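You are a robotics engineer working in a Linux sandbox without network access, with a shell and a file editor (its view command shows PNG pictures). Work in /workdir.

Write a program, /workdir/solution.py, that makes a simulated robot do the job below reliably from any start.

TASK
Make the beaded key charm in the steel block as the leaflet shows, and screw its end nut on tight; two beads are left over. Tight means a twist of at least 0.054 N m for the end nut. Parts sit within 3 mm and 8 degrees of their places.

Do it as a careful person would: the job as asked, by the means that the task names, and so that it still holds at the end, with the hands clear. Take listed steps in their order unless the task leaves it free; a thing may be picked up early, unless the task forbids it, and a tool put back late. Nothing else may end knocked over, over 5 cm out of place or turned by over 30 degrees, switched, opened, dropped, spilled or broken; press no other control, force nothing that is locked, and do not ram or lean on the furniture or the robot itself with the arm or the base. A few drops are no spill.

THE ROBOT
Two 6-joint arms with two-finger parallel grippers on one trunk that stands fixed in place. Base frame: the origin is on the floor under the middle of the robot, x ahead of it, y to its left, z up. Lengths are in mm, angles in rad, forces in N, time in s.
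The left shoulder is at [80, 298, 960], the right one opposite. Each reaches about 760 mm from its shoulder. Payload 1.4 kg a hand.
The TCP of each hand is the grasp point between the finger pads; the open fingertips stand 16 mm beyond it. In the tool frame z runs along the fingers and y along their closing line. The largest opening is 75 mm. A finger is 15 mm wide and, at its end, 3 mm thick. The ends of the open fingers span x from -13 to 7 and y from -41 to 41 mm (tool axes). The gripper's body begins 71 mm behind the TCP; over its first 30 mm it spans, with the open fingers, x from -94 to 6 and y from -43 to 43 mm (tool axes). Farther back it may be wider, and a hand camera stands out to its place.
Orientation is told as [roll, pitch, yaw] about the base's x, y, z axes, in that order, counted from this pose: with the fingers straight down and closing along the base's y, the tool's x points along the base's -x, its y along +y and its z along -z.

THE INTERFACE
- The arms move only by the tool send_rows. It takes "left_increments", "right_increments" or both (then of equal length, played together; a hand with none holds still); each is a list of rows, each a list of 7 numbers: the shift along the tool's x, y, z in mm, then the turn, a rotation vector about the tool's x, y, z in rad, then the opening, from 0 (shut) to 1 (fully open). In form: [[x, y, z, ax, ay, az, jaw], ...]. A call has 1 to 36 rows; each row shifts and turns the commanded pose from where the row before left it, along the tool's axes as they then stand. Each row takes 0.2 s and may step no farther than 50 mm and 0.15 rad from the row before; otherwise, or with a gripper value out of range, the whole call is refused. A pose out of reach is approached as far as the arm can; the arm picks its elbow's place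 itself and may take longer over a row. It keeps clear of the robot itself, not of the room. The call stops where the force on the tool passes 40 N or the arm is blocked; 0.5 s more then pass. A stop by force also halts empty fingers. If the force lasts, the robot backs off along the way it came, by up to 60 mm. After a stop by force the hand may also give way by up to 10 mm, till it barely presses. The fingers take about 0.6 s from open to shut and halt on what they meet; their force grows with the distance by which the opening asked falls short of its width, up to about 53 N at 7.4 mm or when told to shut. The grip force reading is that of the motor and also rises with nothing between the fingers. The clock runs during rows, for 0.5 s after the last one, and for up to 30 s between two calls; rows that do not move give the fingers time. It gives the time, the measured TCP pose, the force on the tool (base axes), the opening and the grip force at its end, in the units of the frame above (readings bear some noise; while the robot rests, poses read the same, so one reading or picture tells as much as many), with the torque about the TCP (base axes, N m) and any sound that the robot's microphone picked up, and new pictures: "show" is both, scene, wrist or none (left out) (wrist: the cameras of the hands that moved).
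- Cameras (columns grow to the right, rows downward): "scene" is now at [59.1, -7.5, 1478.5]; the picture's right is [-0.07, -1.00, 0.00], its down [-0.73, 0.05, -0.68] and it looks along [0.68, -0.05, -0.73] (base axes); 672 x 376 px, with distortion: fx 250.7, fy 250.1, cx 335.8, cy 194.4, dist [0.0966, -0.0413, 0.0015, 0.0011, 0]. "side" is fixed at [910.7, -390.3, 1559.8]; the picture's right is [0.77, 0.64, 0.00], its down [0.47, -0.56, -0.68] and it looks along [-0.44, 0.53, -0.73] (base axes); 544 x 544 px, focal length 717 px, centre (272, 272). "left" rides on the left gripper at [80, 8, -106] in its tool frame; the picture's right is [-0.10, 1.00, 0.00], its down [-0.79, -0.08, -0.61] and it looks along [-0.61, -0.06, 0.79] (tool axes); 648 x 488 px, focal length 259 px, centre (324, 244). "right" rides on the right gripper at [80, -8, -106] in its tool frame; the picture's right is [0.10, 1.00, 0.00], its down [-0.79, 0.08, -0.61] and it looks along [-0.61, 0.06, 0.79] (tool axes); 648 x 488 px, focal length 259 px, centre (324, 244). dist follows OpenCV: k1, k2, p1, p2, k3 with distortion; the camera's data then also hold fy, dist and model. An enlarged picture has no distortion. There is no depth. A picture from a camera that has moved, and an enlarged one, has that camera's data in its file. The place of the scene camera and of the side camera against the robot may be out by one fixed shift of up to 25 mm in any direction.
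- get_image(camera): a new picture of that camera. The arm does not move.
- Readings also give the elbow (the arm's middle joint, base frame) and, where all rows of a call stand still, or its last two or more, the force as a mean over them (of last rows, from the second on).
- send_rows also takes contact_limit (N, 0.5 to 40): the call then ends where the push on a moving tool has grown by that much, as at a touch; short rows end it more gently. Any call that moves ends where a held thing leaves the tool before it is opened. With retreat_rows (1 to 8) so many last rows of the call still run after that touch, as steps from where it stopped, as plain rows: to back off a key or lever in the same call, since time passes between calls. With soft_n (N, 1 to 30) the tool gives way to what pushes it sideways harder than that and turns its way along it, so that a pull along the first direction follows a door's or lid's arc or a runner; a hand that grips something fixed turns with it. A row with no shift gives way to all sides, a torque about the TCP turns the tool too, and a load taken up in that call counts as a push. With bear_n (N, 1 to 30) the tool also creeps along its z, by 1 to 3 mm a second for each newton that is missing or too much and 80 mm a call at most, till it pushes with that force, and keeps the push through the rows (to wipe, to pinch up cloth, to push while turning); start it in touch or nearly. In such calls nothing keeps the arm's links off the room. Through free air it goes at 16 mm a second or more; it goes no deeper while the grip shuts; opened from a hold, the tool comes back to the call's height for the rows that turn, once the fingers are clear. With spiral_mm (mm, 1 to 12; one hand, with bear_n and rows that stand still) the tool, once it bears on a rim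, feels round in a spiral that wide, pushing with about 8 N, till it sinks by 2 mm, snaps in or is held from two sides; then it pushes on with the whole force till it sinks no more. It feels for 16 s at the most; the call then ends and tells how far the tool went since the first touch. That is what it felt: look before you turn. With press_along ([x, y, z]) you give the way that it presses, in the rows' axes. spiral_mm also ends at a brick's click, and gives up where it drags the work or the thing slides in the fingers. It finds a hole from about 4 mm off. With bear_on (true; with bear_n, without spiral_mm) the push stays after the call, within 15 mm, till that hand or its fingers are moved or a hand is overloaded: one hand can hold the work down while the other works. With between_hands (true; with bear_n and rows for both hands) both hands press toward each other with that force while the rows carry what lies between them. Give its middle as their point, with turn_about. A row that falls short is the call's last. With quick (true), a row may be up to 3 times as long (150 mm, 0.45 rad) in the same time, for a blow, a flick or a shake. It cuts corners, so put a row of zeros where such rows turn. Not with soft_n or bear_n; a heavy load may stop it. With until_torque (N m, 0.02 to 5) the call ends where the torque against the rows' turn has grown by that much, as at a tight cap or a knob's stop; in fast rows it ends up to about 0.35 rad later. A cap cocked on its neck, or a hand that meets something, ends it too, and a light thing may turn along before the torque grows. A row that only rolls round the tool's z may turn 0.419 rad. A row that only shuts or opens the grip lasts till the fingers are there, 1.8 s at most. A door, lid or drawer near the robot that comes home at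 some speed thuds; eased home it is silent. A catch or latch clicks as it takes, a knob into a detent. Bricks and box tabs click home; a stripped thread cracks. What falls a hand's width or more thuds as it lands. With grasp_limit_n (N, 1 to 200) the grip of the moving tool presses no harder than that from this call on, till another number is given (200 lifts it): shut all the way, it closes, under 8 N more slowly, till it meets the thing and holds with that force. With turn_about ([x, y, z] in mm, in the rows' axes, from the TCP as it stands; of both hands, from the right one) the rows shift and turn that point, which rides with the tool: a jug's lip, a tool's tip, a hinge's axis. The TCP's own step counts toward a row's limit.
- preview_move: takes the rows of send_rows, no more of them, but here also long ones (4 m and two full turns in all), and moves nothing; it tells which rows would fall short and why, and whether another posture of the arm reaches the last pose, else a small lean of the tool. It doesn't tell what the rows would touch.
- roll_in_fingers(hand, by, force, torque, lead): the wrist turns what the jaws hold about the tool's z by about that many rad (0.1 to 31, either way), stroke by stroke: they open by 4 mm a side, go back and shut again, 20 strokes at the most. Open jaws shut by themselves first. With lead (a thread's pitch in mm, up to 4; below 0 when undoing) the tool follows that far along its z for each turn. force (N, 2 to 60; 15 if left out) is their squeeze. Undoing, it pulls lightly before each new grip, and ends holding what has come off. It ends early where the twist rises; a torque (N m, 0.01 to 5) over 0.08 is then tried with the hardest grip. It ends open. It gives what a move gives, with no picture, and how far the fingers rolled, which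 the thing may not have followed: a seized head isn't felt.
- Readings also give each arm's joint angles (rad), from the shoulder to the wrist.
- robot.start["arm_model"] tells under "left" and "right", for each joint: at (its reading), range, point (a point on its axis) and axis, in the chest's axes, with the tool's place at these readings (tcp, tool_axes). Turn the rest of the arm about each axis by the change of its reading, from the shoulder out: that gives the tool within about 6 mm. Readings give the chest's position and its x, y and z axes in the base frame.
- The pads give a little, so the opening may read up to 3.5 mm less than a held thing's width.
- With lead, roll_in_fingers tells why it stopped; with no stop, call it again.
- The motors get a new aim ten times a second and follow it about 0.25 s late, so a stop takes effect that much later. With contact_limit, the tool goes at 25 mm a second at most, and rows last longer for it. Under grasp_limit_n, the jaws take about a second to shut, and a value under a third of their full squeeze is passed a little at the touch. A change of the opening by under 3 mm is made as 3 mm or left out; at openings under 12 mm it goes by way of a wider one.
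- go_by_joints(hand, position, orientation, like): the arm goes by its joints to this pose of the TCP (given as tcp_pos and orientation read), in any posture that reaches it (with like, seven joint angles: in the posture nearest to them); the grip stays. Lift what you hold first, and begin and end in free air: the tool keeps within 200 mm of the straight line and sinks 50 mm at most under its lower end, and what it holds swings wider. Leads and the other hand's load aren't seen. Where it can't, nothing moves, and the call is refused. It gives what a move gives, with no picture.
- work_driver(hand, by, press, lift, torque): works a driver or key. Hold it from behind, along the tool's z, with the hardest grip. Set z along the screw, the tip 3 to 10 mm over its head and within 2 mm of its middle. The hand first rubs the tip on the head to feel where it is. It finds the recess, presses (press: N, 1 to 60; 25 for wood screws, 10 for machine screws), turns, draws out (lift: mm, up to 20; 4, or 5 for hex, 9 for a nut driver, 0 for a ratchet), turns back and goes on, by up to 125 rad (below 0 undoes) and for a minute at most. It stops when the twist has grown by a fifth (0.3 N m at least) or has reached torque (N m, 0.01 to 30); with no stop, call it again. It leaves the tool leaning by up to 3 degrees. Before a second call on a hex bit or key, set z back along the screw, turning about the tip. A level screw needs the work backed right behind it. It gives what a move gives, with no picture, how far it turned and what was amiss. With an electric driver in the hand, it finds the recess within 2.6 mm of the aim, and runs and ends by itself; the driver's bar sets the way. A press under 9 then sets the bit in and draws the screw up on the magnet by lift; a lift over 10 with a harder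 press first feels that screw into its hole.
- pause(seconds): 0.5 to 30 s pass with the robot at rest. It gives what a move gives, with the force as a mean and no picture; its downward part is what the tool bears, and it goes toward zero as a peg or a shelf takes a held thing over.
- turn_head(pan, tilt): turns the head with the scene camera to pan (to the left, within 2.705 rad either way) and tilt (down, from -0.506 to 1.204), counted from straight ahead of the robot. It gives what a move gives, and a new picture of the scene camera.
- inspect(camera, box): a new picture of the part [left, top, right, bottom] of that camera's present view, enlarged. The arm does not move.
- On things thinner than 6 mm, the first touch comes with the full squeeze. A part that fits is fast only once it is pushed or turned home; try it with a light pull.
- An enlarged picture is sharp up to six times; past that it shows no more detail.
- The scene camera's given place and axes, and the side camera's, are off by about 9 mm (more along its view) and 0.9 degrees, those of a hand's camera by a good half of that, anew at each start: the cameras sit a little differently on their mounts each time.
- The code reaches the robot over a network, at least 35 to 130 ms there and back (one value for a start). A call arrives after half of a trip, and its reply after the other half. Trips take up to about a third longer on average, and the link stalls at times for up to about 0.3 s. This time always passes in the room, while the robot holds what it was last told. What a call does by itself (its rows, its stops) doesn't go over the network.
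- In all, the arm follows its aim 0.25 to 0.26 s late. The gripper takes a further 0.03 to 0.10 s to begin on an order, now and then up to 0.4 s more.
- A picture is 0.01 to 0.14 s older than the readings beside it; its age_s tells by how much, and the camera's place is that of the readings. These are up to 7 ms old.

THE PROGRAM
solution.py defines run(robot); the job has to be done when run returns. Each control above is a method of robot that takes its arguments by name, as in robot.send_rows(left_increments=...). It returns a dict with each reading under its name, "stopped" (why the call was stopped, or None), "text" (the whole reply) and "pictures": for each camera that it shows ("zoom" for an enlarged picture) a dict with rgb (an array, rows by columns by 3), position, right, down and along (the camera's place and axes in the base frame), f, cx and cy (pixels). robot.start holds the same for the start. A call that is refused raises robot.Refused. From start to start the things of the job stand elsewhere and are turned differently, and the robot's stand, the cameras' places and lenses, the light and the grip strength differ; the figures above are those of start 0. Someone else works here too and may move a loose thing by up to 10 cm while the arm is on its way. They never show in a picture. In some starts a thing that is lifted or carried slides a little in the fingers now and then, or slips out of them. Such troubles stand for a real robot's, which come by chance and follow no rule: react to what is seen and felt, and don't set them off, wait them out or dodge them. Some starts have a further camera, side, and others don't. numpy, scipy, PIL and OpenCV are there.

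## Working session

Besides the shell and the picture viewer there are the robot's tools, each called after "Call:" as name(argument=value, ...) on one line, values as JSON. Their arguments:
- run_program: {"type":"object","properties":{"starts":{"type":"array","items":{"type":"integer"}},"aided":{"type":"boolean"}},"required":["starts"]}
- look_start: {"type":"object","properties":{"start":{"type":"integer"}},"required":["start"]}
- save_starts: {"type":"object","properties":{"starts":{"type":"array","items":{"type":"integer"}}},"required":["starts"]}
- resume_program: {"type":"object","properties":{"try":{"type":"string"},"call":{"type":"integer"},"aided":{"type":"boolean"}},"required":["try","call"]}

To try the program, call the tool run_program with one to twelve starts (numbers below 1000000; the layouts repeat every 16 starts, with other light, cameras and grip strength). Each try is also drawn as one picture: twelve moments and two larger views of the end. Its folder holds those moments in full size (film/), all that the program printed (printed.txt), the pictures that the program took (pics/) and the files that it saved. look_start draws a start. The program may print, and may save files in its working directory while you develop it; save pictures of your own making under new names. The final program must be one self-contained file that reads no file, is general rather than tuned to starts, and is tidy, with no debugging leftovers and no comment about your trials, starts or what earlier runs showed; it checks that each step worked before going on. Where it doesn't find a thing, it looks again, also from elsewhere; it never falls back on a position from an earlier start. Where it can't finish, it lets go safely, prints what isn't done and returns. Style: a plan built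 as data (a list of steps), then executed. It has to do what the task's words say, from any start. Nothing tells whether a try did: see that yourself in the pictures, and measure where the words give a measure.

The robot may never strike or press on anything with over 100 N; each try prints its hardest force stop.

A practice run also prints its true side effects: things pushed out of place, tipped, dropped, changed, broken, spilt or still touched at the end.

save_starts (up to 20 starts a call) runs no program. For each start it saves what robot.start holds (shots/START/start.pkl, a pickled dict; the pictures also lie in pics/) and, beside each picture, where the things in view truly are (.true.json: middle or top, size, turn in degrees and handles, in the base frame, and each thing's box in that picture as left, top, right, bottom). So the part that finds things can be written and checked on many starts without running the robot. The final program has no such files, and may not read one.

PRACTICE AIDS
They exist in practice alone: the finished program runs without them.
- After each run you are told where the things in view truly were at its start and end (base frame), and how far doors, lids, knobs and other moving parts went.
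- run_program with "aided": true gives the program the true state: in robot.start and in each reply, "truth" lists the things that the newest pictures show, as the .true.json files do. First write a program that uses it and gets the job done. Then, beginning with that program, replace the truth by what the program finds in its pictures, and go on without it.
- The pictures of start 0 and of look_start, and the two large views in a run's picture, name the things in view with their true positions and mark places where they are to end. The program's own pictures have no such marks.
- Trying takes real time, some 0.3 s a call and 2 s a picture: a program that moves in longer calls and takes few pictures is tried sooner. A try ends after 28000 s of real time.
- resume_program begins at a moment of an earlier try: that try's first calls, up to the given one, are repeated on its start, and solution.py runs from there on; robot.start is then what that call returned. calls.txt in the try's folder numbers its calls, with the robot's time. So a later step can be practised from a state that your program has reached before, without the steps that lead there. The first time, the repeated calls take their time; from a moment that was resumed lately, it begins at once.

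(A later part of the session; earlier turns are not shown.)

Call:
run_program(starts=[0,1,2,3,4,5,6,7,10,11,12,14], aided=true)

```text
start 0: the program crashed; ended at 5 s after 4 calls; force stops 0; side effects: none; picture: runs/019_start0/film.png
truly, at the start (base frame, mm): charm bar middle [527.0, -72.0, 810.0], turned -90.0 degrees; brass spacer bead middle [572.0, 245.0, 745.0], turned -70.0 degrees; round birch bead middle [424.0, 258.0, 755.0], turned -161.0 degrees; teal faceted bead middle [459.0, -79.0, 754.0], turned 12.0 degrees; white disc bead middle [484.0, 171.0, 751.0], turned 65.0 degrees; round red bead middle [590.0, 339.0, 748.0], turned 45.0 degrees; walnut barrel bead middle [449.0, 294.0, 756.0], turned -85.0 degrees; brass spacer bead middle [504.0, -184.0, 751.0], turned -23.0 degrees; end nut middle [527.0, -29.0, 747.0], turned 108.0 degrees; bead board middle [484.0, 245.0, 743.0], turned -85.0 degrees; round blue bead middle [524.0, 196.0, 754.0], turned -85.0 degrees; slotted steel block middle [512.0, 68.0, 754.0], turned -90.0 degrees; yellow faceted bead middle [462.0, -114.0, 753.0], turned -90.0 degrees; bar board middle [492.0, -112.0, 748.0], turned -90.0 degrees
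truly, at the end (base frame, mm): charm bar middle [527.0, -72.0, 810.0], turned -90.0 degrees; brass spacer bead middle [572.0, 245.0, 745.0], turned -70.0 degrees; round birch bead middle [424.0, 258.0, 755.0], turned -161.0 degrees; teal faceted bead middle [459.0, -79.0, 754.0], turned 12.0 degrees; white disc bead middle [484.0, 171.0, 751.0], turned 65.0 degrees; round red bead middle [590.0, 339.0, 748.0], turned 45.0 degrees; walnut barrel bead middle [449.0, 294.0, 756.0], turned -85.0 degrees; brass spacer bead middle [504.0, -184.0, 751.0], turned -23.0 degrees; end nut middle [527.0, -29.0, 747.0], turned 108.0 degrees; bead board middle [484.0, 245.0, 743.0], turned -85.0 degrees
Traceback (most recent call last):
  File "solution.py", line 239, in run
    C={t['name']:np.array(t['centre']) for t in T}; B=C['slotted steel block']
                                                      ~^^^^^^^^^^^^^^^^^^^^^^^
KeyError: 'slotted steel block'

start 1: the program crashed; ended at 4 s after 4 calls; force stops 0; side effects: none; picture: runs/019_start1/film.png
truly, at the start (base frame, mm): charm bar middle [581.0, -176.0, 810.0], turned -95.0 degrees; brass spacer bead middle [605.0, 148.0, 751.0], turned -98.0 degrees; round birch bead middle [556.0, 187.0, 755.0], turned 19.0 degrees; teal faceted bead middle [517.0, -158.0, 754.0], turned -95.0 degrees; white disc bead middle [506.0, 135.0, 750.0], turned -143.0 degrees; round red bead middle [616.0, 203.0, 754.0], turned -13.0 degrees; walnut barrel bead middle [468.0, 233.0, 750.0], turned -50.0 degrees; brass spacer bead middle [508.0, -262.0, 751.0], turned -95.0 degrees; end nut middle [552.0, -281.0, 753.0], turned 150.0 degrees; yellow faceted bead middle [512.0, -212.0, 753.0], turned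 -95.0 degrees
truly, at the end (base frame, mm): charm bar middle [581.0, -176.0, 810.0], turned -95.0 degrees; brass spacer bead middle [605.0, 148.0, 751.0], turned -98.0 degrees; round birch bead middle [556.0, 187.0, 755.0], turned 19.0 degrees; teal faceted bead middle [517.0, -158.0, 754.0], turned -95.0 degrees; white disc bead middle [506.0, 135.0, 750.0], turned -143.0 degrees; round red bead middle [616.0, 203.0, 754.0], turned -13.0 degrees; walnut barrel bead middle [468.0, 233.0, 750.0], turned -50.0 degrees; brass spacer bead middle [508.0, -262.0, 751.0], turned -95.0 degrees; end nut middle [552.0, -281.0, 753.0], turned 150.0 degrees; yellow faceted bead middle [512.0, -212.0, 753.0], turned -95.0 degrees
Traceback (most recent call last):
  File "solution.py", line 239, in run
    C={t['name']:np.array(t['centre']) for t in T}; B=C['slotted steel block']
                                                      ~^^^^^^^^^^^^^^^^^^^^^^^
KeyError: 'slotted steel block'

start 2: the program crashed; ended at 5 s after 4 calls; force stops 0; side effects: none; picture: runs/019_start2/film.png
truly, at the start (base frame, mm): charm bar middle [574.0, -121.0, 810.0], turned -93.0 degrees; brass spacer bead middle [564.0, 202.0, 751.0], turned 44.0 degrees; round birch bead middle [468.0, 222.0, 755.0], turned -80.0 degrees; teal faceted bead middle [460.0, -133.0, 750.0], turned 18.0 degrees; white disc bead middle [507.0, 171.0, 751.0], turned -135.0 degrees; round red bead middle [596.0, 263.0, 748.0], turned 94.0 degrees; walnut barrel bead middle [472.0, 251.0, 756.0], turned -81.0 degrees; brass spacer bead middle [489.0, -238.0, 748.0], turned -36.0 degrees; end nut middle [547.0, -260.0, 747.0], turned -8.0 degrees; bead board middle [509.0, 204.0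, 743.0], turned -81.0 degrees; round blue bead middle [552.0, 158.0, 754.0], turned -81.0 degrees; slotted steel block middle [562.0, 18.0, 754.0], turned -90.0 degrees; yellow faceted bead middle [507.0, -160.0, 753.0], turned -93.0 degrees; bar board middle [537.0, -160.0, 748.0], turned -93.0 degrees
truly, at the end (base frame, mm): charm bar middle [574.0, -121.0, 810.0], turned -93.0 degrees; brass spacer bead middle [564.0, 202.0, 751.0], turned 44.0 degrees; round birch bead middle [468.0, 222.0, 755.0], turned -80.0 degrees; teal faceted bead middle [460.0, -133.0, 750.0], turned 18.0 degrees; white disc bead middle [507.0, 171.0, 751.0], turned -135.0 degrees; round red bead middle [596.0, 263.0, 748.0], turned 94.0 degrees; walnut barrel bead middle [472.0, 251.0, 756.0], turned -81.0 degrees; brass spacer bead middle [489.0, -238.0, 748.0], turned -36.0 degrees; end nut middle [547.0, -260.0, 747.0], turned -8.0 degrees
Traceback (most recent call last):
  File "solution.py", line 239, in run
    C={t['name']:np.array(t['centre']) for t in T}; B=C['slotted steel block']
                                                      ~^^^^^^^^^^^^^^^^^^^^^^^
KeyError: 'slotted steel block'

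start 3: the program crashed; ended at 5 s after 4 calls; force stops 0; side effects: none; picture: runs/019_start3/film.png
truly, at the start (base frame, mm): charm bar middle [477.0, -172.0, 810.0], turned -90.0 degrees; brass spacer bead middle [467.0, 157.0, 751.0], turned -163.0 degrees; round birch bead middle [362.0, 172.0, 749.0], turned 108.0 degrees; teal faceted bead middle [361.0, -179.0, 748.0], turned 47.0 degrees; white disc bead middle [400.0, 66.0, 749.0], turned -178.0 degrees; round red bead middle [529.0, 234.0, 748.0], turned -146.0 degrees; walnut barrel bead middle [393.0, 246.0, 748.0], turned -178.0 degrees; brass spacer bead middle [378.0, -258.0, 751.0], turned 113.0 degrees; end nut middle [472.0, -311.0, 747.0], turned -70.0 degrees; yellow faceted bead middle [412.0, -214.0, 753.0], turned -90.0 degrees; bar board middle [442.0, -212.0, 748.0], turned -90.0 degrees; slotted steel block middle [462.0, -32.0, 754.0], turned -90.0 degrees; round blue bead middle [478.0, 96.0, 754.0], turned -90.0 degrees; bead board middle [442.0, 148.0, 743.0], turned -90.0 degrees; leaflet middle [664.0, -58.0, 873.0], turned -85.0 degrees
truly, at the end (base frame, mm): charm bar middle [477.0, -172.0, 810.0], turned -90.0 degrees; brass spacer bead middle [467.0, 157.0, 751.0], turned -163.0 degrees; round birch bead middle [362.0, 172.0, 749.0], turned 108.0 degrees; teal faceted bead middle [361.0, -179.0, 748.0], turned 47.0 degrees; white disc bead middle [400.0, 66.0, 749.0], turned -178.0 degrees; round red bead middle [529.0, 234.0, 748.0], turned -146.0 degrees; walnut barrel bead middle [393.0, 246.0, 748.0], turned -178.0 degrees; brass spacer bead middle [378.0, -258.0, 751.0], turned 113.0 degrees; end nut middle [472.0, -311.0, 747.0],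 turned -70.0 degrees; yellow faceted bead middle [412.0, -214.0, 753.0], turned -90.0 degrees; bar board middle [442.0, -212.0, 748.0], turned -90.0 degrees
Traceback (most recent call last):
  File "solution.py", line 239, in run
    C={t['name']:np.array(t['centre']) for t in T}; B=C['slotted steel block']
                                                      ~^^^^^^^^^^^^^^^^^^^^^^^
KeyError: 'slotted steel block'

start 4: the program crashed; ended at 3 s after 4 calls; force stops 0; side effects: none; picture: runs/019_start4/film.png
truly, at the start (base frame, mm): charm bar middle [477.0, -122.0, 810.0], turned -90.0 degrees; brass spacer bead middle [516.0, 182.0, 745.0], turned 172.0 degrees; round birch bead middle [423.0, 179.0, 755.0], turned -106.0 degrees; teal faceted bead middle [398.0, -120.0, 754.0], turned 43.0 degrees; white disc bead middle [419.0, 111.0, 745.0], turned 126.0 degrees; round red bead middle [560.0, 282.0, 748.0], turned 59.0 degrees; walnut barrel bead middle [414.0, 241.0, 756.0], turned 95.0 degrees; brass spacer bead middle [368.0, -246.0, 745.0], turned 5.0 degrees; end nut middle [522.0, -168.0, 747.0], turned -87.0 degrees; yellow faceted bead middle [412.0, -164.0, 753.0], turned -90.0 degrees; bar board middle [442.0, -162.0, 748.0], turned -90.0 degrees; bead board middle [429.0, 207.0, 743.0], turned -87.0 degrees
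truly, at the end (base frame, mm): charm bar middle [477.0, -122.0, 810.0], turned -90.0 degrees; brass spacer bead middle [516.0, 182.0, 745.0], turned 172.0 degrees; round birch bead middle [423.0, 179.0, 755.0], turned -106.0 degrees; teal faceted bead middle [398.0, -120.0, 754.0], turned 43.0 degrees; white disc bead middle [419.0, 111.0, 745.0], turned 126.0 degrees; round red bead middle [560.0, 282.0, 748.0], turned 59.0 degrees; walnut barrel bead middle [414.0, 241.0, 756.0], turned 95.0 degrees; brass spacer bead middle [368.0, -246.0, 745.0], turned 5.0 degrees; end nut middle [522.0, -168.0, 747.0], turned -87.0 degrees; bead board middle [429.0, 207.0, 743.0], turned -87.0 degrees; yellow faceted bead middle [412.0, -164.0, 753.0], turned -90.0 degrees; bar board middle [442.0, -162.0, 748.0], turned -90.0 degrees
Traceback (most recent call last):
  File "solution.py", line 239, in run
    C={t['name']:np.array(t['centre']) for t in T}; B=C['slotted steel block']
                                                      ~^^^^^^^^^^^^^^^^^^^^^^^
KeyError: 'slotted steel block'

start 5: the program crashed; ended at 4 s after 4 calls; force stops 0; side effects: none; picture: runs/019_start5/film.png
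truly, at the start (base frame, mm): charm bar middle [527.0, -72.0, 810.0], turned -90.0 degrees; brass spacer bead middle [563.0, 250.0, 748.0], turned 119.0 degrees; round birch bead middle [509.0, 246.0, 755.0], turned 7.0 degrees; teal faceted bead middle [462.0, -60.0, 754.0], turned -90.0 degrees; white disc bead middle [458.0, 178.0, 751.0], turned -105.0 degrees; round red bead middle [562.0, 352.0, 748.0], turned 34.0 degrees; walnut barrel bead middle [485.0, 334.0, 750.0], turned 91.0 degrees; brass spacer bead middle [415.0, -149.0, 745.0], turned 95.0 degrees; end nut middle [410.0, -59.0, 747.0], turned 104.0 degrees; yellow faceted bead middle [462.0, -114.0, 753.0], turned -90.0 degrees; bead board middle [492.0, 248.0, 743.0], turned -90.0 degrees; bar board middle [492.0, -112.0, 748.0], turned -90.0 degrees
truly, at the end (base frame, mm): charm bar middle [527.0, -72.0, 810.0], turned -90.0 degrees; brass spacer bead middle [563.0, 250.0, 748.0], turned 119.0 degrees; round birch bead middle [509.0, 246.0, 755.0], turned 7.0 degrees; teal faceted bead middle [462.0, -60.0, 754.0], turned -90.0 degrees; white disc bead middle [458.0, 178.0, 751.0], turned -105.0 degrees; round red bead middle [562.0, 352.0, 748.0], turned 34.0 degrees; walnut barrel bead middle [485.0, 334.0, 750.0], turned 91.0 degrees; brass spacer bead middle [415.0, -149.0, 745.0], turned 95.0 degrees; end nut middle [410.0, -59.0, 747.0], turned 104.0 degrees; bead board middle [492.0, 248.0, 743.0], turned -90.0 degrees
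Traceback (most recent call last):
  File "solution.py", line 239, in run
    C={t['name']:np.array(t['centre']) for t in T}; B=C['slotted steel block']
                                                      ~^^^^^^^^^^^^^^^^^^^^^^^
KeyError: 'slotted steel block'

start 6: the program crashed; ended at 5 s after 4 calls; force stops 0; side effects: none; picture: runs/019_start6/film.png
truly, at the start (base frame, mm): charm bar middle [541.0, -113.0, 810.0], turned -88.0 degrees; brass spacer bead middle [451.0, 202.0, 751.0], turned -79.0 degrees; round birch bead middle [417.0, 188.0, 755.0], turned -74.0 degrees; teal faceted bead middle [475.0, -70.0, 750.0], turned 116.0 degrees; white disc bead middle [423.0, 118.0, 751.0], turned -18.0 degrees; round red bead middle [616.0, 262.0, 748.0], turned -9.0 degrees; walnut barrel bead middle [418.0, 254.0, 756.0], turned -31.0 degrees; brass spacer bead middle [444.0, -234.0, 748.0], turned -58.0 degrees; end nut middle [547.0, -43.0, 747.0], turned 145.0 degrees; bead board middle [445.0, 197.0, 743.0], turned -74.0 degrees; round blue bead middle [494.0, 156.0, 754.0], turned -74.0 degrees; slotted steel block middle [512.0, 18.0, 754.0], turned -90.0 degrees; yellow faceted bead middle [477.0, -157.0, 753.0], turned -88.0 degrees; bar board middle [507.0, -154.0, 748.0], turned -88.0 degrees
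truly, at the end (base frame, mm): charm bar middle [541.0, -113.0, 810.0], turned -88.0 degrees; brass spacer bead middle [451.0, 202.0, 751.0], turned -79.0 degrees; round birch bead middle [417.0, 188.0, 755.0], turned -74.0 degrees; teal faceted bead middle [475.0, -70.0, 750.0], turned 116.0 degrees; white disc bead middle [423.0, 118.0, 751.0], turned -18.0 degrees; round red bead middle [616.0, 262.0, 748.0], turned -9.0 degrees; walnut barrel bead middle [418.0, 254.0, 756.0], turned -31.0 degrees; brass spacer bead middle [444.0, -234.0, 748.0], turned -58.0 degrees; end nut middle [547.0, -43.0, 747.0], turned 145.0 degrees; bead board middle [445.0, 197.0, 743.0], turned -74.0 degrees
Traceback (most recent call last):
  File "solution.py", line 239, in run
    C={t['name']:np.array(t['centre']) for t in T}; B=C['slotted steel block']
                                                      ~^^^^^^^^^^^^^^^^^^^^^^^
KeyError: 'slotted steel block'

start 7: the program crashed; ended at 5 s after 4 calls; force stops 0; side effects: none; picture: runs/019_start7/film.png
truly, at the start (base frame, mm): charm bar middle [527.0, -172.0, 810.0], turned -90.0 degrees; brass spacer bead middle [551.0, 156.0, 751.0], turned 48.0 degrees; round birch bead middle [490.0, 116.0, 755.0], turned -60.0 degrees; teal faceted bead middle [437.0, -124.0, 748.0], turned 52.0 degrees; white disc bead middle [472.0, 68.0, 750.0], turned 101.0 degrees; round red bead middle [575.0, 262.0, 748.0], turned 96.0 degrees; walnut barrel bead middle [485.0, 196.0, 756.0], turned 77.0 degrees; brass spacer bead middle [447.0, -296.0, 745.0], turned 19.0 degrees; end nut middle [496.0, -268.0, 753.0], turned -118.0 degrees; yellow faceted bead middle [462.0, -214.0, 753.0], turned -90.0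 degrees; bar board middle [492.0, -212.0, 748.0], turned -90.0 degrees; slotted steel block middle [512.0, -32.0, 754.0], turned -90.0 degrees; round blue bead middle [528.0, 96.0, 754.0], turned -90.0 degrees; bead board middle [492.0, 148.0, 743.0], turned -90.0 degrees
truly, at the end (base frame, mm): charm bar middle [527.0, -172.0, 810.0], turned -90.0 degrees; brass spacer bead middle [551.0, 156.0, 751.0], turned 48.0 degrees; round birch bead middle [490.0, 116.0, 755.0], turned -60.0 degrees; teal faceted bead middle [437.0, -124.0, 748.0], turned 52.0 degrees; white disc bead middle [472.0, 68.0, 750.0], turned 101.0 degrees; round red bead middle [575.0, 262.0, 748.0], turned 96.0 degrees; walnut barrel bead middle [485.0, 196.0, 756.0], turned 77.0 degrees; brass spacer bead middle [447.0, -296.0, 745.0], turned 19.0 degrees; end nut middle [496.0, -268.0, 753.0], turned -118.0 degrees; yellow faceted bead middle [462.0, -214.0, 753.0], turned -90.0 degrees; bar board middle [492.0, -212.0, 748.0], turned -90.0 degrees
Traceback (most recent call last):
  File "solution.py", line 239, in run
    C={t['name']:np.array(t['centre']) for t in T}; B=C['slotted steel block']
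                                                      ~^^^^^^^^^^^^^^^^^^^^^^^
KeyError: 'slotted steel block'

start 10: the program crashed; ended at 5 s after 4 calls; force stops 0; side effects: none; picture: runs/019_start10/film.png
truly, at the start (base frame, mm): charm bar middle [477.0, -122.0, 810.0], turned -90.0 degrees; brass spacer bead middle [465.0, 222.0, 751.0], turned 165.0 degrees; round birch bead middle [327.0, 177.0, 749.0], turned -29.0 degrees; teal faceted bead middle [406.0, -65.0, 750.0], turned -179.0 degrees; white disc bead middle [399.0, 139.0, 751.0], turned 177.0 degrees; round red bead middle [526.0, 315.0, 748.0], turned -20.0 degrees; walnut barrel bead middle [424.0, 236.0, 756.0], turned 87.0 degrees; brass spacer bead middle [395.0, -248.0, 745.0], turned 149.0 degrees; end nut middle [504.0, -77.0, 747.0], turned -87.0 degrees; bead board middle [452.0, 207.0, 743.0], turned -87.0 degrees; round blue bead middle [491.0, 157.0, 754.0], turned -87.0 degrees; slotted steel block middle [462.0, 18.0, 754.0], turned -90.0 degrees; yellow faceted bead middle [412.0, -164.0, 753.0], turned -90.0 degrees; bar board middle [442.0, -162.0, 748.0], turned -90.0 degrees
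truly, at the end (base frame, mm): charm bar middle [477.0, -122.0, 810.0], turned -90.0 degrees; brass spacer bead middle [465.0, 222.0, 751.0], turned 165.0 degrees; round birch bead middle [327.0, 177.0, 749.0], turned -29.0 degrees; teal faceted bead middle [406.0, -65.0, 750.0], turned -179.0 degrees; white disc bead middle [399.0, 139.0, 751.0], turned 177.0 degrees; round red bead middle [526.0, 315.0, 748.0], turned -20.0 degrees; walnut barrel bead middle [424.0, 236.0, 756.0], turned 87.0 degrees; brass spacer bead middle [395.0, -248.0, 745.0], turned 149.0 degrees; end nut middle [504.0, -77.0, 747.0], turned -87.0 degrees; yellow faceted bead middle [412.0, -164.0, 753.0], turned -90.0 degrees; bead board middle [452.0, 207.0, 743.0], turned -87.0 degrees; bar board middle [442.0, -162.0, 748.0], turned -90.0 degrees
Traceback (most recent call last):
  File "solution.py", line 239, in run
    C={t['name']:np.array(t['centre']) for t in T}; B=C['slotted steel block']
                                                      ~^^^^^^^^^^^^^^^^^^^^^^^
KeyError: 'slotted steel block'

start 11: the program crashed; ended at 5 s after 4 calls; force stops 0; side effects: none; picture: runs/019_start11/film.png
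truly, at the start (base frame, mm): charm bar middle [577.0, -22.0, 810.0], turned -90.0 degrees; brass spacer bead middle [531.0, 315.0, 751.0], turned 45.0 degrees; round birch bead middle [463.0, 341.0, 755.0], turned -171.0 degrees; teal faceted bead middle [505.0, 24.0, 750.0], turned -150.0 degrees; white disc bead middle [506.0, 221.0, 750.0], turned 136.0 degrees; round red bead middle [549.0, 408.0, 748.0], turned -2.0 degrees; walnut barrel bead middle [464.0, 385.0, 750.0], turned -43.0 degrees; brass spacer bead middle [491.0, -100.0, 751.0], turned -64.0 degrees; end nut middle [527.0, -110.0, 753.0], turned 161.0 degrees; bead board middle [525.0, 302.0, 743.0], turned -87.0 degrees; round blue bead middle [564.0, 251.0, 754.0], turned -87.0 degrees; slotted steel block middle [562.0, 118.0, 754.0], turned -90.0 degrees; yellow faceted bead middle [512.0, -64.0, 753.0], turned -90.0 degrees
truly, at the end (base frame, mm): charm bar middle [577.0, -22.0, 810.0], turned -90.0 degrees; brass spacer bead middle [531.0, 315.0, 751.0], turned 45.0 degrees; round birch bead middle [463.0, 341.0, 755.0], turned -171.0 degrees; teal faceted bead middle [505.0, 24.0, 750.0], turned -150.0 degrees; white disc bead middle [506.0, 221.0, 750.0], turned 136.0 degrees; round red bead middle [549.0, 408.0, 748.0], turned -2.0 degrees; walnut barrel bead middle [464.0, 385.0, 750.0], turned -43.0 degrees; brass spacer bead middle [491.0, -100.0, 751.0], turned -64.0 degrees; end nut middle [527.0, -110.0, 753.0], turned 161.0 degrees; bead board middle [525.0, 302.0, 743.0], turned -87.0 degrees
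Traceback (most recent call last):
  File "solution.py", line 239, in run
    C={t['name']:np.array(t['centre']) for t in T}; B=C['slotted steel block']
                                                      ~^^^^^^^^^^^^^^^^^^^^^^^
KeyError: 'slotted steel block'

start 12: the program crashed; ended at 4 s after 4 calls; force stops 0; side effects: none; picture: runs/019_start12/film.png
truly, at the start (base frame, mm): charm bar middle [527.0, -72.0, 810.0], turned -90.0 degrees; brass spacer bead middle [543.0, 230.0, 751.0], turned -128.0 degrees; round birch bead middle [469.0, 240.0, 755.0], turned -81.0 degrees; teal faceted bead middle [409.0, -96.0, 750.0], turned -84.0 degrees; white disc bead middle [487.0, 167.0, 749.0], turned -48.0 degrees; round red bead middle [585.0, 300.0, 748.0], turned 165.0 degrees; walnut barrel bead middle [487.0, 336.0, 750.0], turned 161.0 degrees; brass spacer bead middle [417.0, -173.0, 748.0], turned 93.0 degrees; end nut middle [572.0, -196.0, 747.0], turned -70.0 degrees; yellow faceted bead middle [462.0, -114.0, 753.0], turned -90.0 degrees; bar board middle [492.0, -112.0, 748.0], turned -90.0 degrees; bead board middle [492.0, 248.0, 743.0], turned -90.0 degrees
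truly, at the end (base frame, mm): charm bar middle [527.0, -72.0, 810.0], turned -90.0 degrees; brass spacer bead middle [543.0, 230.0, 751.0], turned -128.0 degrees; round birch bead middle [469.0, 240.0, 755.0], turned -81.0 degrees; teal faceted bead middle [409.0, -96.0, 750.0], turned -84.0 degrees; white disc bead middle [487.0, 167.0, 749.0], turned -48.0 degrees; round red bead middle [585.0, 300.0, 748.0], turned 165.0 degrees; walnut barrel bead middle [487.0, 336.0, 750.0], turned 161.0 degrees; brass spacer bead middle [417.0, -173.0, 748.0], turned 93.0 degrees; end nut middle [572.0, -196.0, 747.0], turned -70.0 degrees; bead board middle [492.0, 248.0, 743.0], turned -90.0 degrees
Traceback (most recent call last):
  File "solution.py", line 239, in run
    C={t['name']:np.array(t['centre']) for t in T}; B=C['slotted steel block']
                                                      ~^^^^^^^^^^^^^^^^^^^^^^^
KeyError: 'slotted steel block'

start 14: the program crashed; ended at 3 s after 4 calls; force stops 0; side effects: none; picture: runs/019_start14/film.png
truly, at the start (base frame, mm): charm bar middle [593.0, -121.0, 810.0], turned -95.0 degrees; brass spacer bead middle [559.0, 206.0, 751.0], turned -89.0 degrees; round birch bead middle [469.0, 183.0, 755.0], turned 18.0 degrees; teal faceted bead middle [505.0, -60.0, 750.0], turned 162.0 degrees; white disc bead middle [515.0, 155.0, 751.0], turned 68.0 degrees; round red bead middle [569.0, 313.0, 748.0], turned -110.0 degrees; walnut barrel bead middle [492.0, 257.0, 756.0], turned -89.0 degrees; brass spacer bead middle [521.0, -207.0, 751.0], turned -95.0 degrees; end nut middle [559.0, -233.0, 753.0], turned 160.0 degrees; yellow faceted bead middle [525.0, -158.0, 753.0], turned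 -95.0 degrees; bead board middle [523.0, 205.0, 743.0], turned -89.0 degrees
truly, at the end (base frame, mm): charm bar middle [593.0, -121.0, 810.0], turned -95.0 degrees; brass spacer bead middle [559.0, 206.0, 751.0], turned -89.0 degrees; round birch bead middle [469.0, 183.0, 755.0], turned 18.0 degrees; teal faceted bead middle [505.0, -60.0, 750.0], turned 162.0 degrees; white disc bead middle [515.0, 155.0, 751.0], turned 68.0 degrees; round red bead middle [569.0, 313.0, 748.0], turned -110.0 degrees; walnut barrel bead middle [492.0, 257.0, 756.0], turned -89.0 degrees; brass spacer bead middle [521.0, -207.0, 751.0], turned -95.0 degrees; end nut middle [559.0, -233.0, 753.0], turned 160.0 degrees
Traceback (most recent call last):
  File "solution.py", line 239, in run
    C={t['name']:np.array(t['centre']) for t in T}; B=C['slotted steel block']
                                                      ~^^^^^^^^^^^^^^^^^^^^^^^
KeyError: 'slotted steel block'
```

```bash
cd /workdir && ls -la . src dev exp tools runs | head -150
```

```text
.:
total 64
drwxr-xr-x 11 agent agent 4096 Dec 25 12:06 .
drwxr-xr-x 22 root  root  4096 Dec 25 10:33 ..
drwxr-xr-x  2 agent agent 4096 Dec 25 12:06 dev
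drwxr-xr-x  2 agent agent 4096 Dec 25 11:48 exp
drwxr-xr-x  2 agent agent 4096 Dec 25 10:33 pics
drwxr-xr-x 42 agent agent 4096 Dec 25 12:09 runs
drwxr-xr-x 18 agent agent 4096 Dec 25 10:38 shots
-rw-r--r--  1 agent agent 9730 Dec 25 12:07 solution.py
drwxr-xr-x  2 agent agent 4096 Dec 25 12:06 src
drwxr-xr-x  3 agent agent 4096 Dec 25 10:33 start0
drwxr-xr-x  2 agent agent 4096 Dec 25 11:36 tools
drwxr-xr-x  2 agent agent 4096 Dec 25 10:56 view

dev:
total 12
drwxr-xr-x  2 agent agent 4096 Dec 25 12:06 .
drwxr-xr-x 11 agent agent 4096 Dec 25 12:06 ..
-rw-r--r--  1 agent agent 3016 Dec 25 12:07 collect1.py

exp:
total 68
drwxr-xr-x  2 agent agent 4096 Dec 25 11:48 .
drwxr-xr-x 11 agent agent 4096 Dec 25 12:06 ..
-rw-r--r--  1 agent agent 1039 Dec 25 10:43 e1.py
-rw-r--r--  1 agent agent 1052 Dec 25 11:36 e10.py
-rw-r--r--  1 agent agent  401 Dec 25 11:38 e11.py
-rw-r--r--  1 agent agent  534 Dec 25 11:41 e12.py
-rw-r--r--  1 agent agent  785 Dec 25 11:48 e13.py
-rw-r--r--  1 agent agent 1824 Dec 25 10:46 e2.py
-rw-r--r--  1 agent agent 2421 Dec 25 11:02 e3.py
-rw-r--r--  1 agent agent 1137 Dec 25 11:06 e4.py
-rw-r--r--  1 agent agent 1782 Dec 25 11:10 e5.py
-rw-r--r--  1 agent agent  826 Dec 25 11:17 e6.py
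-rw-r--r--  1 agent agent  427 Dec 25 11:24 e7.py
-rw-r--r--  1 agent agent 2337 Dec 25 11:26 e8.py
-rw-r--r--  1 agent agent  456 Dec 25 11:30 e9.py
-rw-r--r--  1 agent agent 3907 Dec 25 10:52 lib0.py
-rw-r--r--  1 agent agent 3942 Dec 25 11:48 lib1.py

runs:
total 168
drwxr-xr-x 42 agent agent 4096 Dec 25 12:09 .
drwxr-xr-x 11 agent agent 4096 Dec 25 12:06 ..
drwxr-xr-x  4 agent agent 4096 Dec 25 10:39 002_start0
drwxr-xr-x  4 agent agent 4096 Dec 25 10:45 003_start0
drwxr-xr-x  4 agent agent 4096 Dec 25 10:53 004_start0
drwxr-xr-x  4 agent agent 4096 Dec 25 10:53 004_start16
drwxr-xr-x  4 agent agent 4096 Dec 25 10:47 004_start32
drwxr-xr-x  4 agent agent 4096 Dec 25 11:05 005_start0
drwxr-xr-x  4 agent agent 4096 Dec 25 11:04 005_start3
drwxr-xr-x  4 agent agent 4096 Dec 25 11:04 005_start6
drwxr-xr-x  4 agent agent 4096 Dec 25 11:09 006_start0
drwxr-xr-x  4 agent agent 4096 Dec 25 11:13 007_start0
drwxr-xr-x  4 agent agent 4096 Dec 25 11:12 007_start11
drwxr-xr-x  4 agent agent 4096 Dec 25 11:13 007_start13
drwxr-xr-x  4 agent agent 4096 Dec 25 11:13 007_start2
drwxr-xr-x  4 agent agent 4096 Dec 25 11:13 007_start4
drwxr-xr-x  4 agent agent 4096 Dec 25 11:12 007_start5
drwxr-xr-x  4 agent agent 4096 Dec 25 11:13 007_start6
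drwxr-xr-x  4 agent agent 4096 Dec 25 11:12 007_start9
drwxr-xr-x  4 agent agent 4096 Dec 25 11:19 008_start0
drwxr-xr-x  4 agent agent 4096 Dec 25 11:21 009_start0
drwxr-xr-x  4 agent agent 4096 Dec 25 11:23 010_start0
drwxr-xr-x  4 agent agent 4096 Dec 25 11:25 011_start0
drwxr-xr-x  4 agent agent 4096 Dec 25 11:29 012_start0
drwxr-xr-x  4 agent agent 4096 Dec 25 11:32 013_start0
drwxr-xr-x  4 agent agent 4096 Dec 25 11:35 014_start0
drwxr-xr-x  4 agent agent 4096 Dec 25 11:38 015_start0
drwxr-xr-x  4 agent agent 4096 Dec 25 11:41 016_start0
drwxr-xr-x  4 agent agent 4096 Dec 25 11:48 017_start0
drwxr-xr-x  4 agent agent 4096 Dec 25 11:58 018_start0
drwxr-xr-x  4 agent agent 4096 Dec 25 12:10 019_start0
drwxr-xr-x  4 agent agent 4096 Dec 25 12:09 019_start1
drwxr-xr-x  4 agent agent 4096 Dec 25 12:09 019_start10
drwxr-xr-x  4 agent agent 4096 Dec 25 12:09 019_start11
drwxr-xr-x  4 agent agent 4096 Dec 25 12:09 019_start12
drwxr-xr-x  4 agent agent 4096 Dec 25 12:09 019_start14
drwxr-xr-x  4 agent agent 4096 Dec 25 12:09 019_start2
drwxr-xr-x  4 agent agent 4096 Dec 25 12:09 019_start3
drwxr-xr-x  4 agent agent 4096 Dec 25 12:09 019_start4
drwxr-xr-x  4 agent agent 4096 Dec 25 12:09 019_start5
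drwxr-xr-x  4 agent agent 4096 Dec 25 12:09 019_start6
drwxr-xr-x  4 agent agent 4096 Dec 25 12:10 019_start7

src:
total 16
drwxr-xr-x  2 agent agent 4096 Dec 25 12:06 .
drwxr-xr-x 11 agent agent 4096 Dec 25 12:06 ..
-rw-r--r--  1 agent agent 6714 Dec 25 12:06 10_geometry.py

tools:
total 44
drwxr-xr-x  2 agent agent 4096 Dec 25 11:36 .
drwxr-xr-x 11 agent agent 4096 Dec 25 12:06 ..
-rw-r--r--  1 agent agent  360 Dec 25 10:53 an1.py
-rw-r--r--  1 agent agent 2225 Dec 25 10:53 an2.py
-rw-r--r--  1 agent agent 1384 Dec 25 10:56 an3.py
-rw-r--r--  1 agent agent 2024 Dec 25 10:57 an4.py
-rw-r--r--  1 agent agent 3295 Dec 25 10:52 campose.py
-rw-r--r--  1 agent agent 1175 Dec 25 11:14 grip_view.py
-rw-r--r--  1 agent agent  601 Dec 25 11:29 jl.py
-rw-r--r--  1 agent agent  216 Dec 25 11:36 last.sh
-rw-r--r--  1 agent agent  530 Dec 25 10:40 mont.py
```

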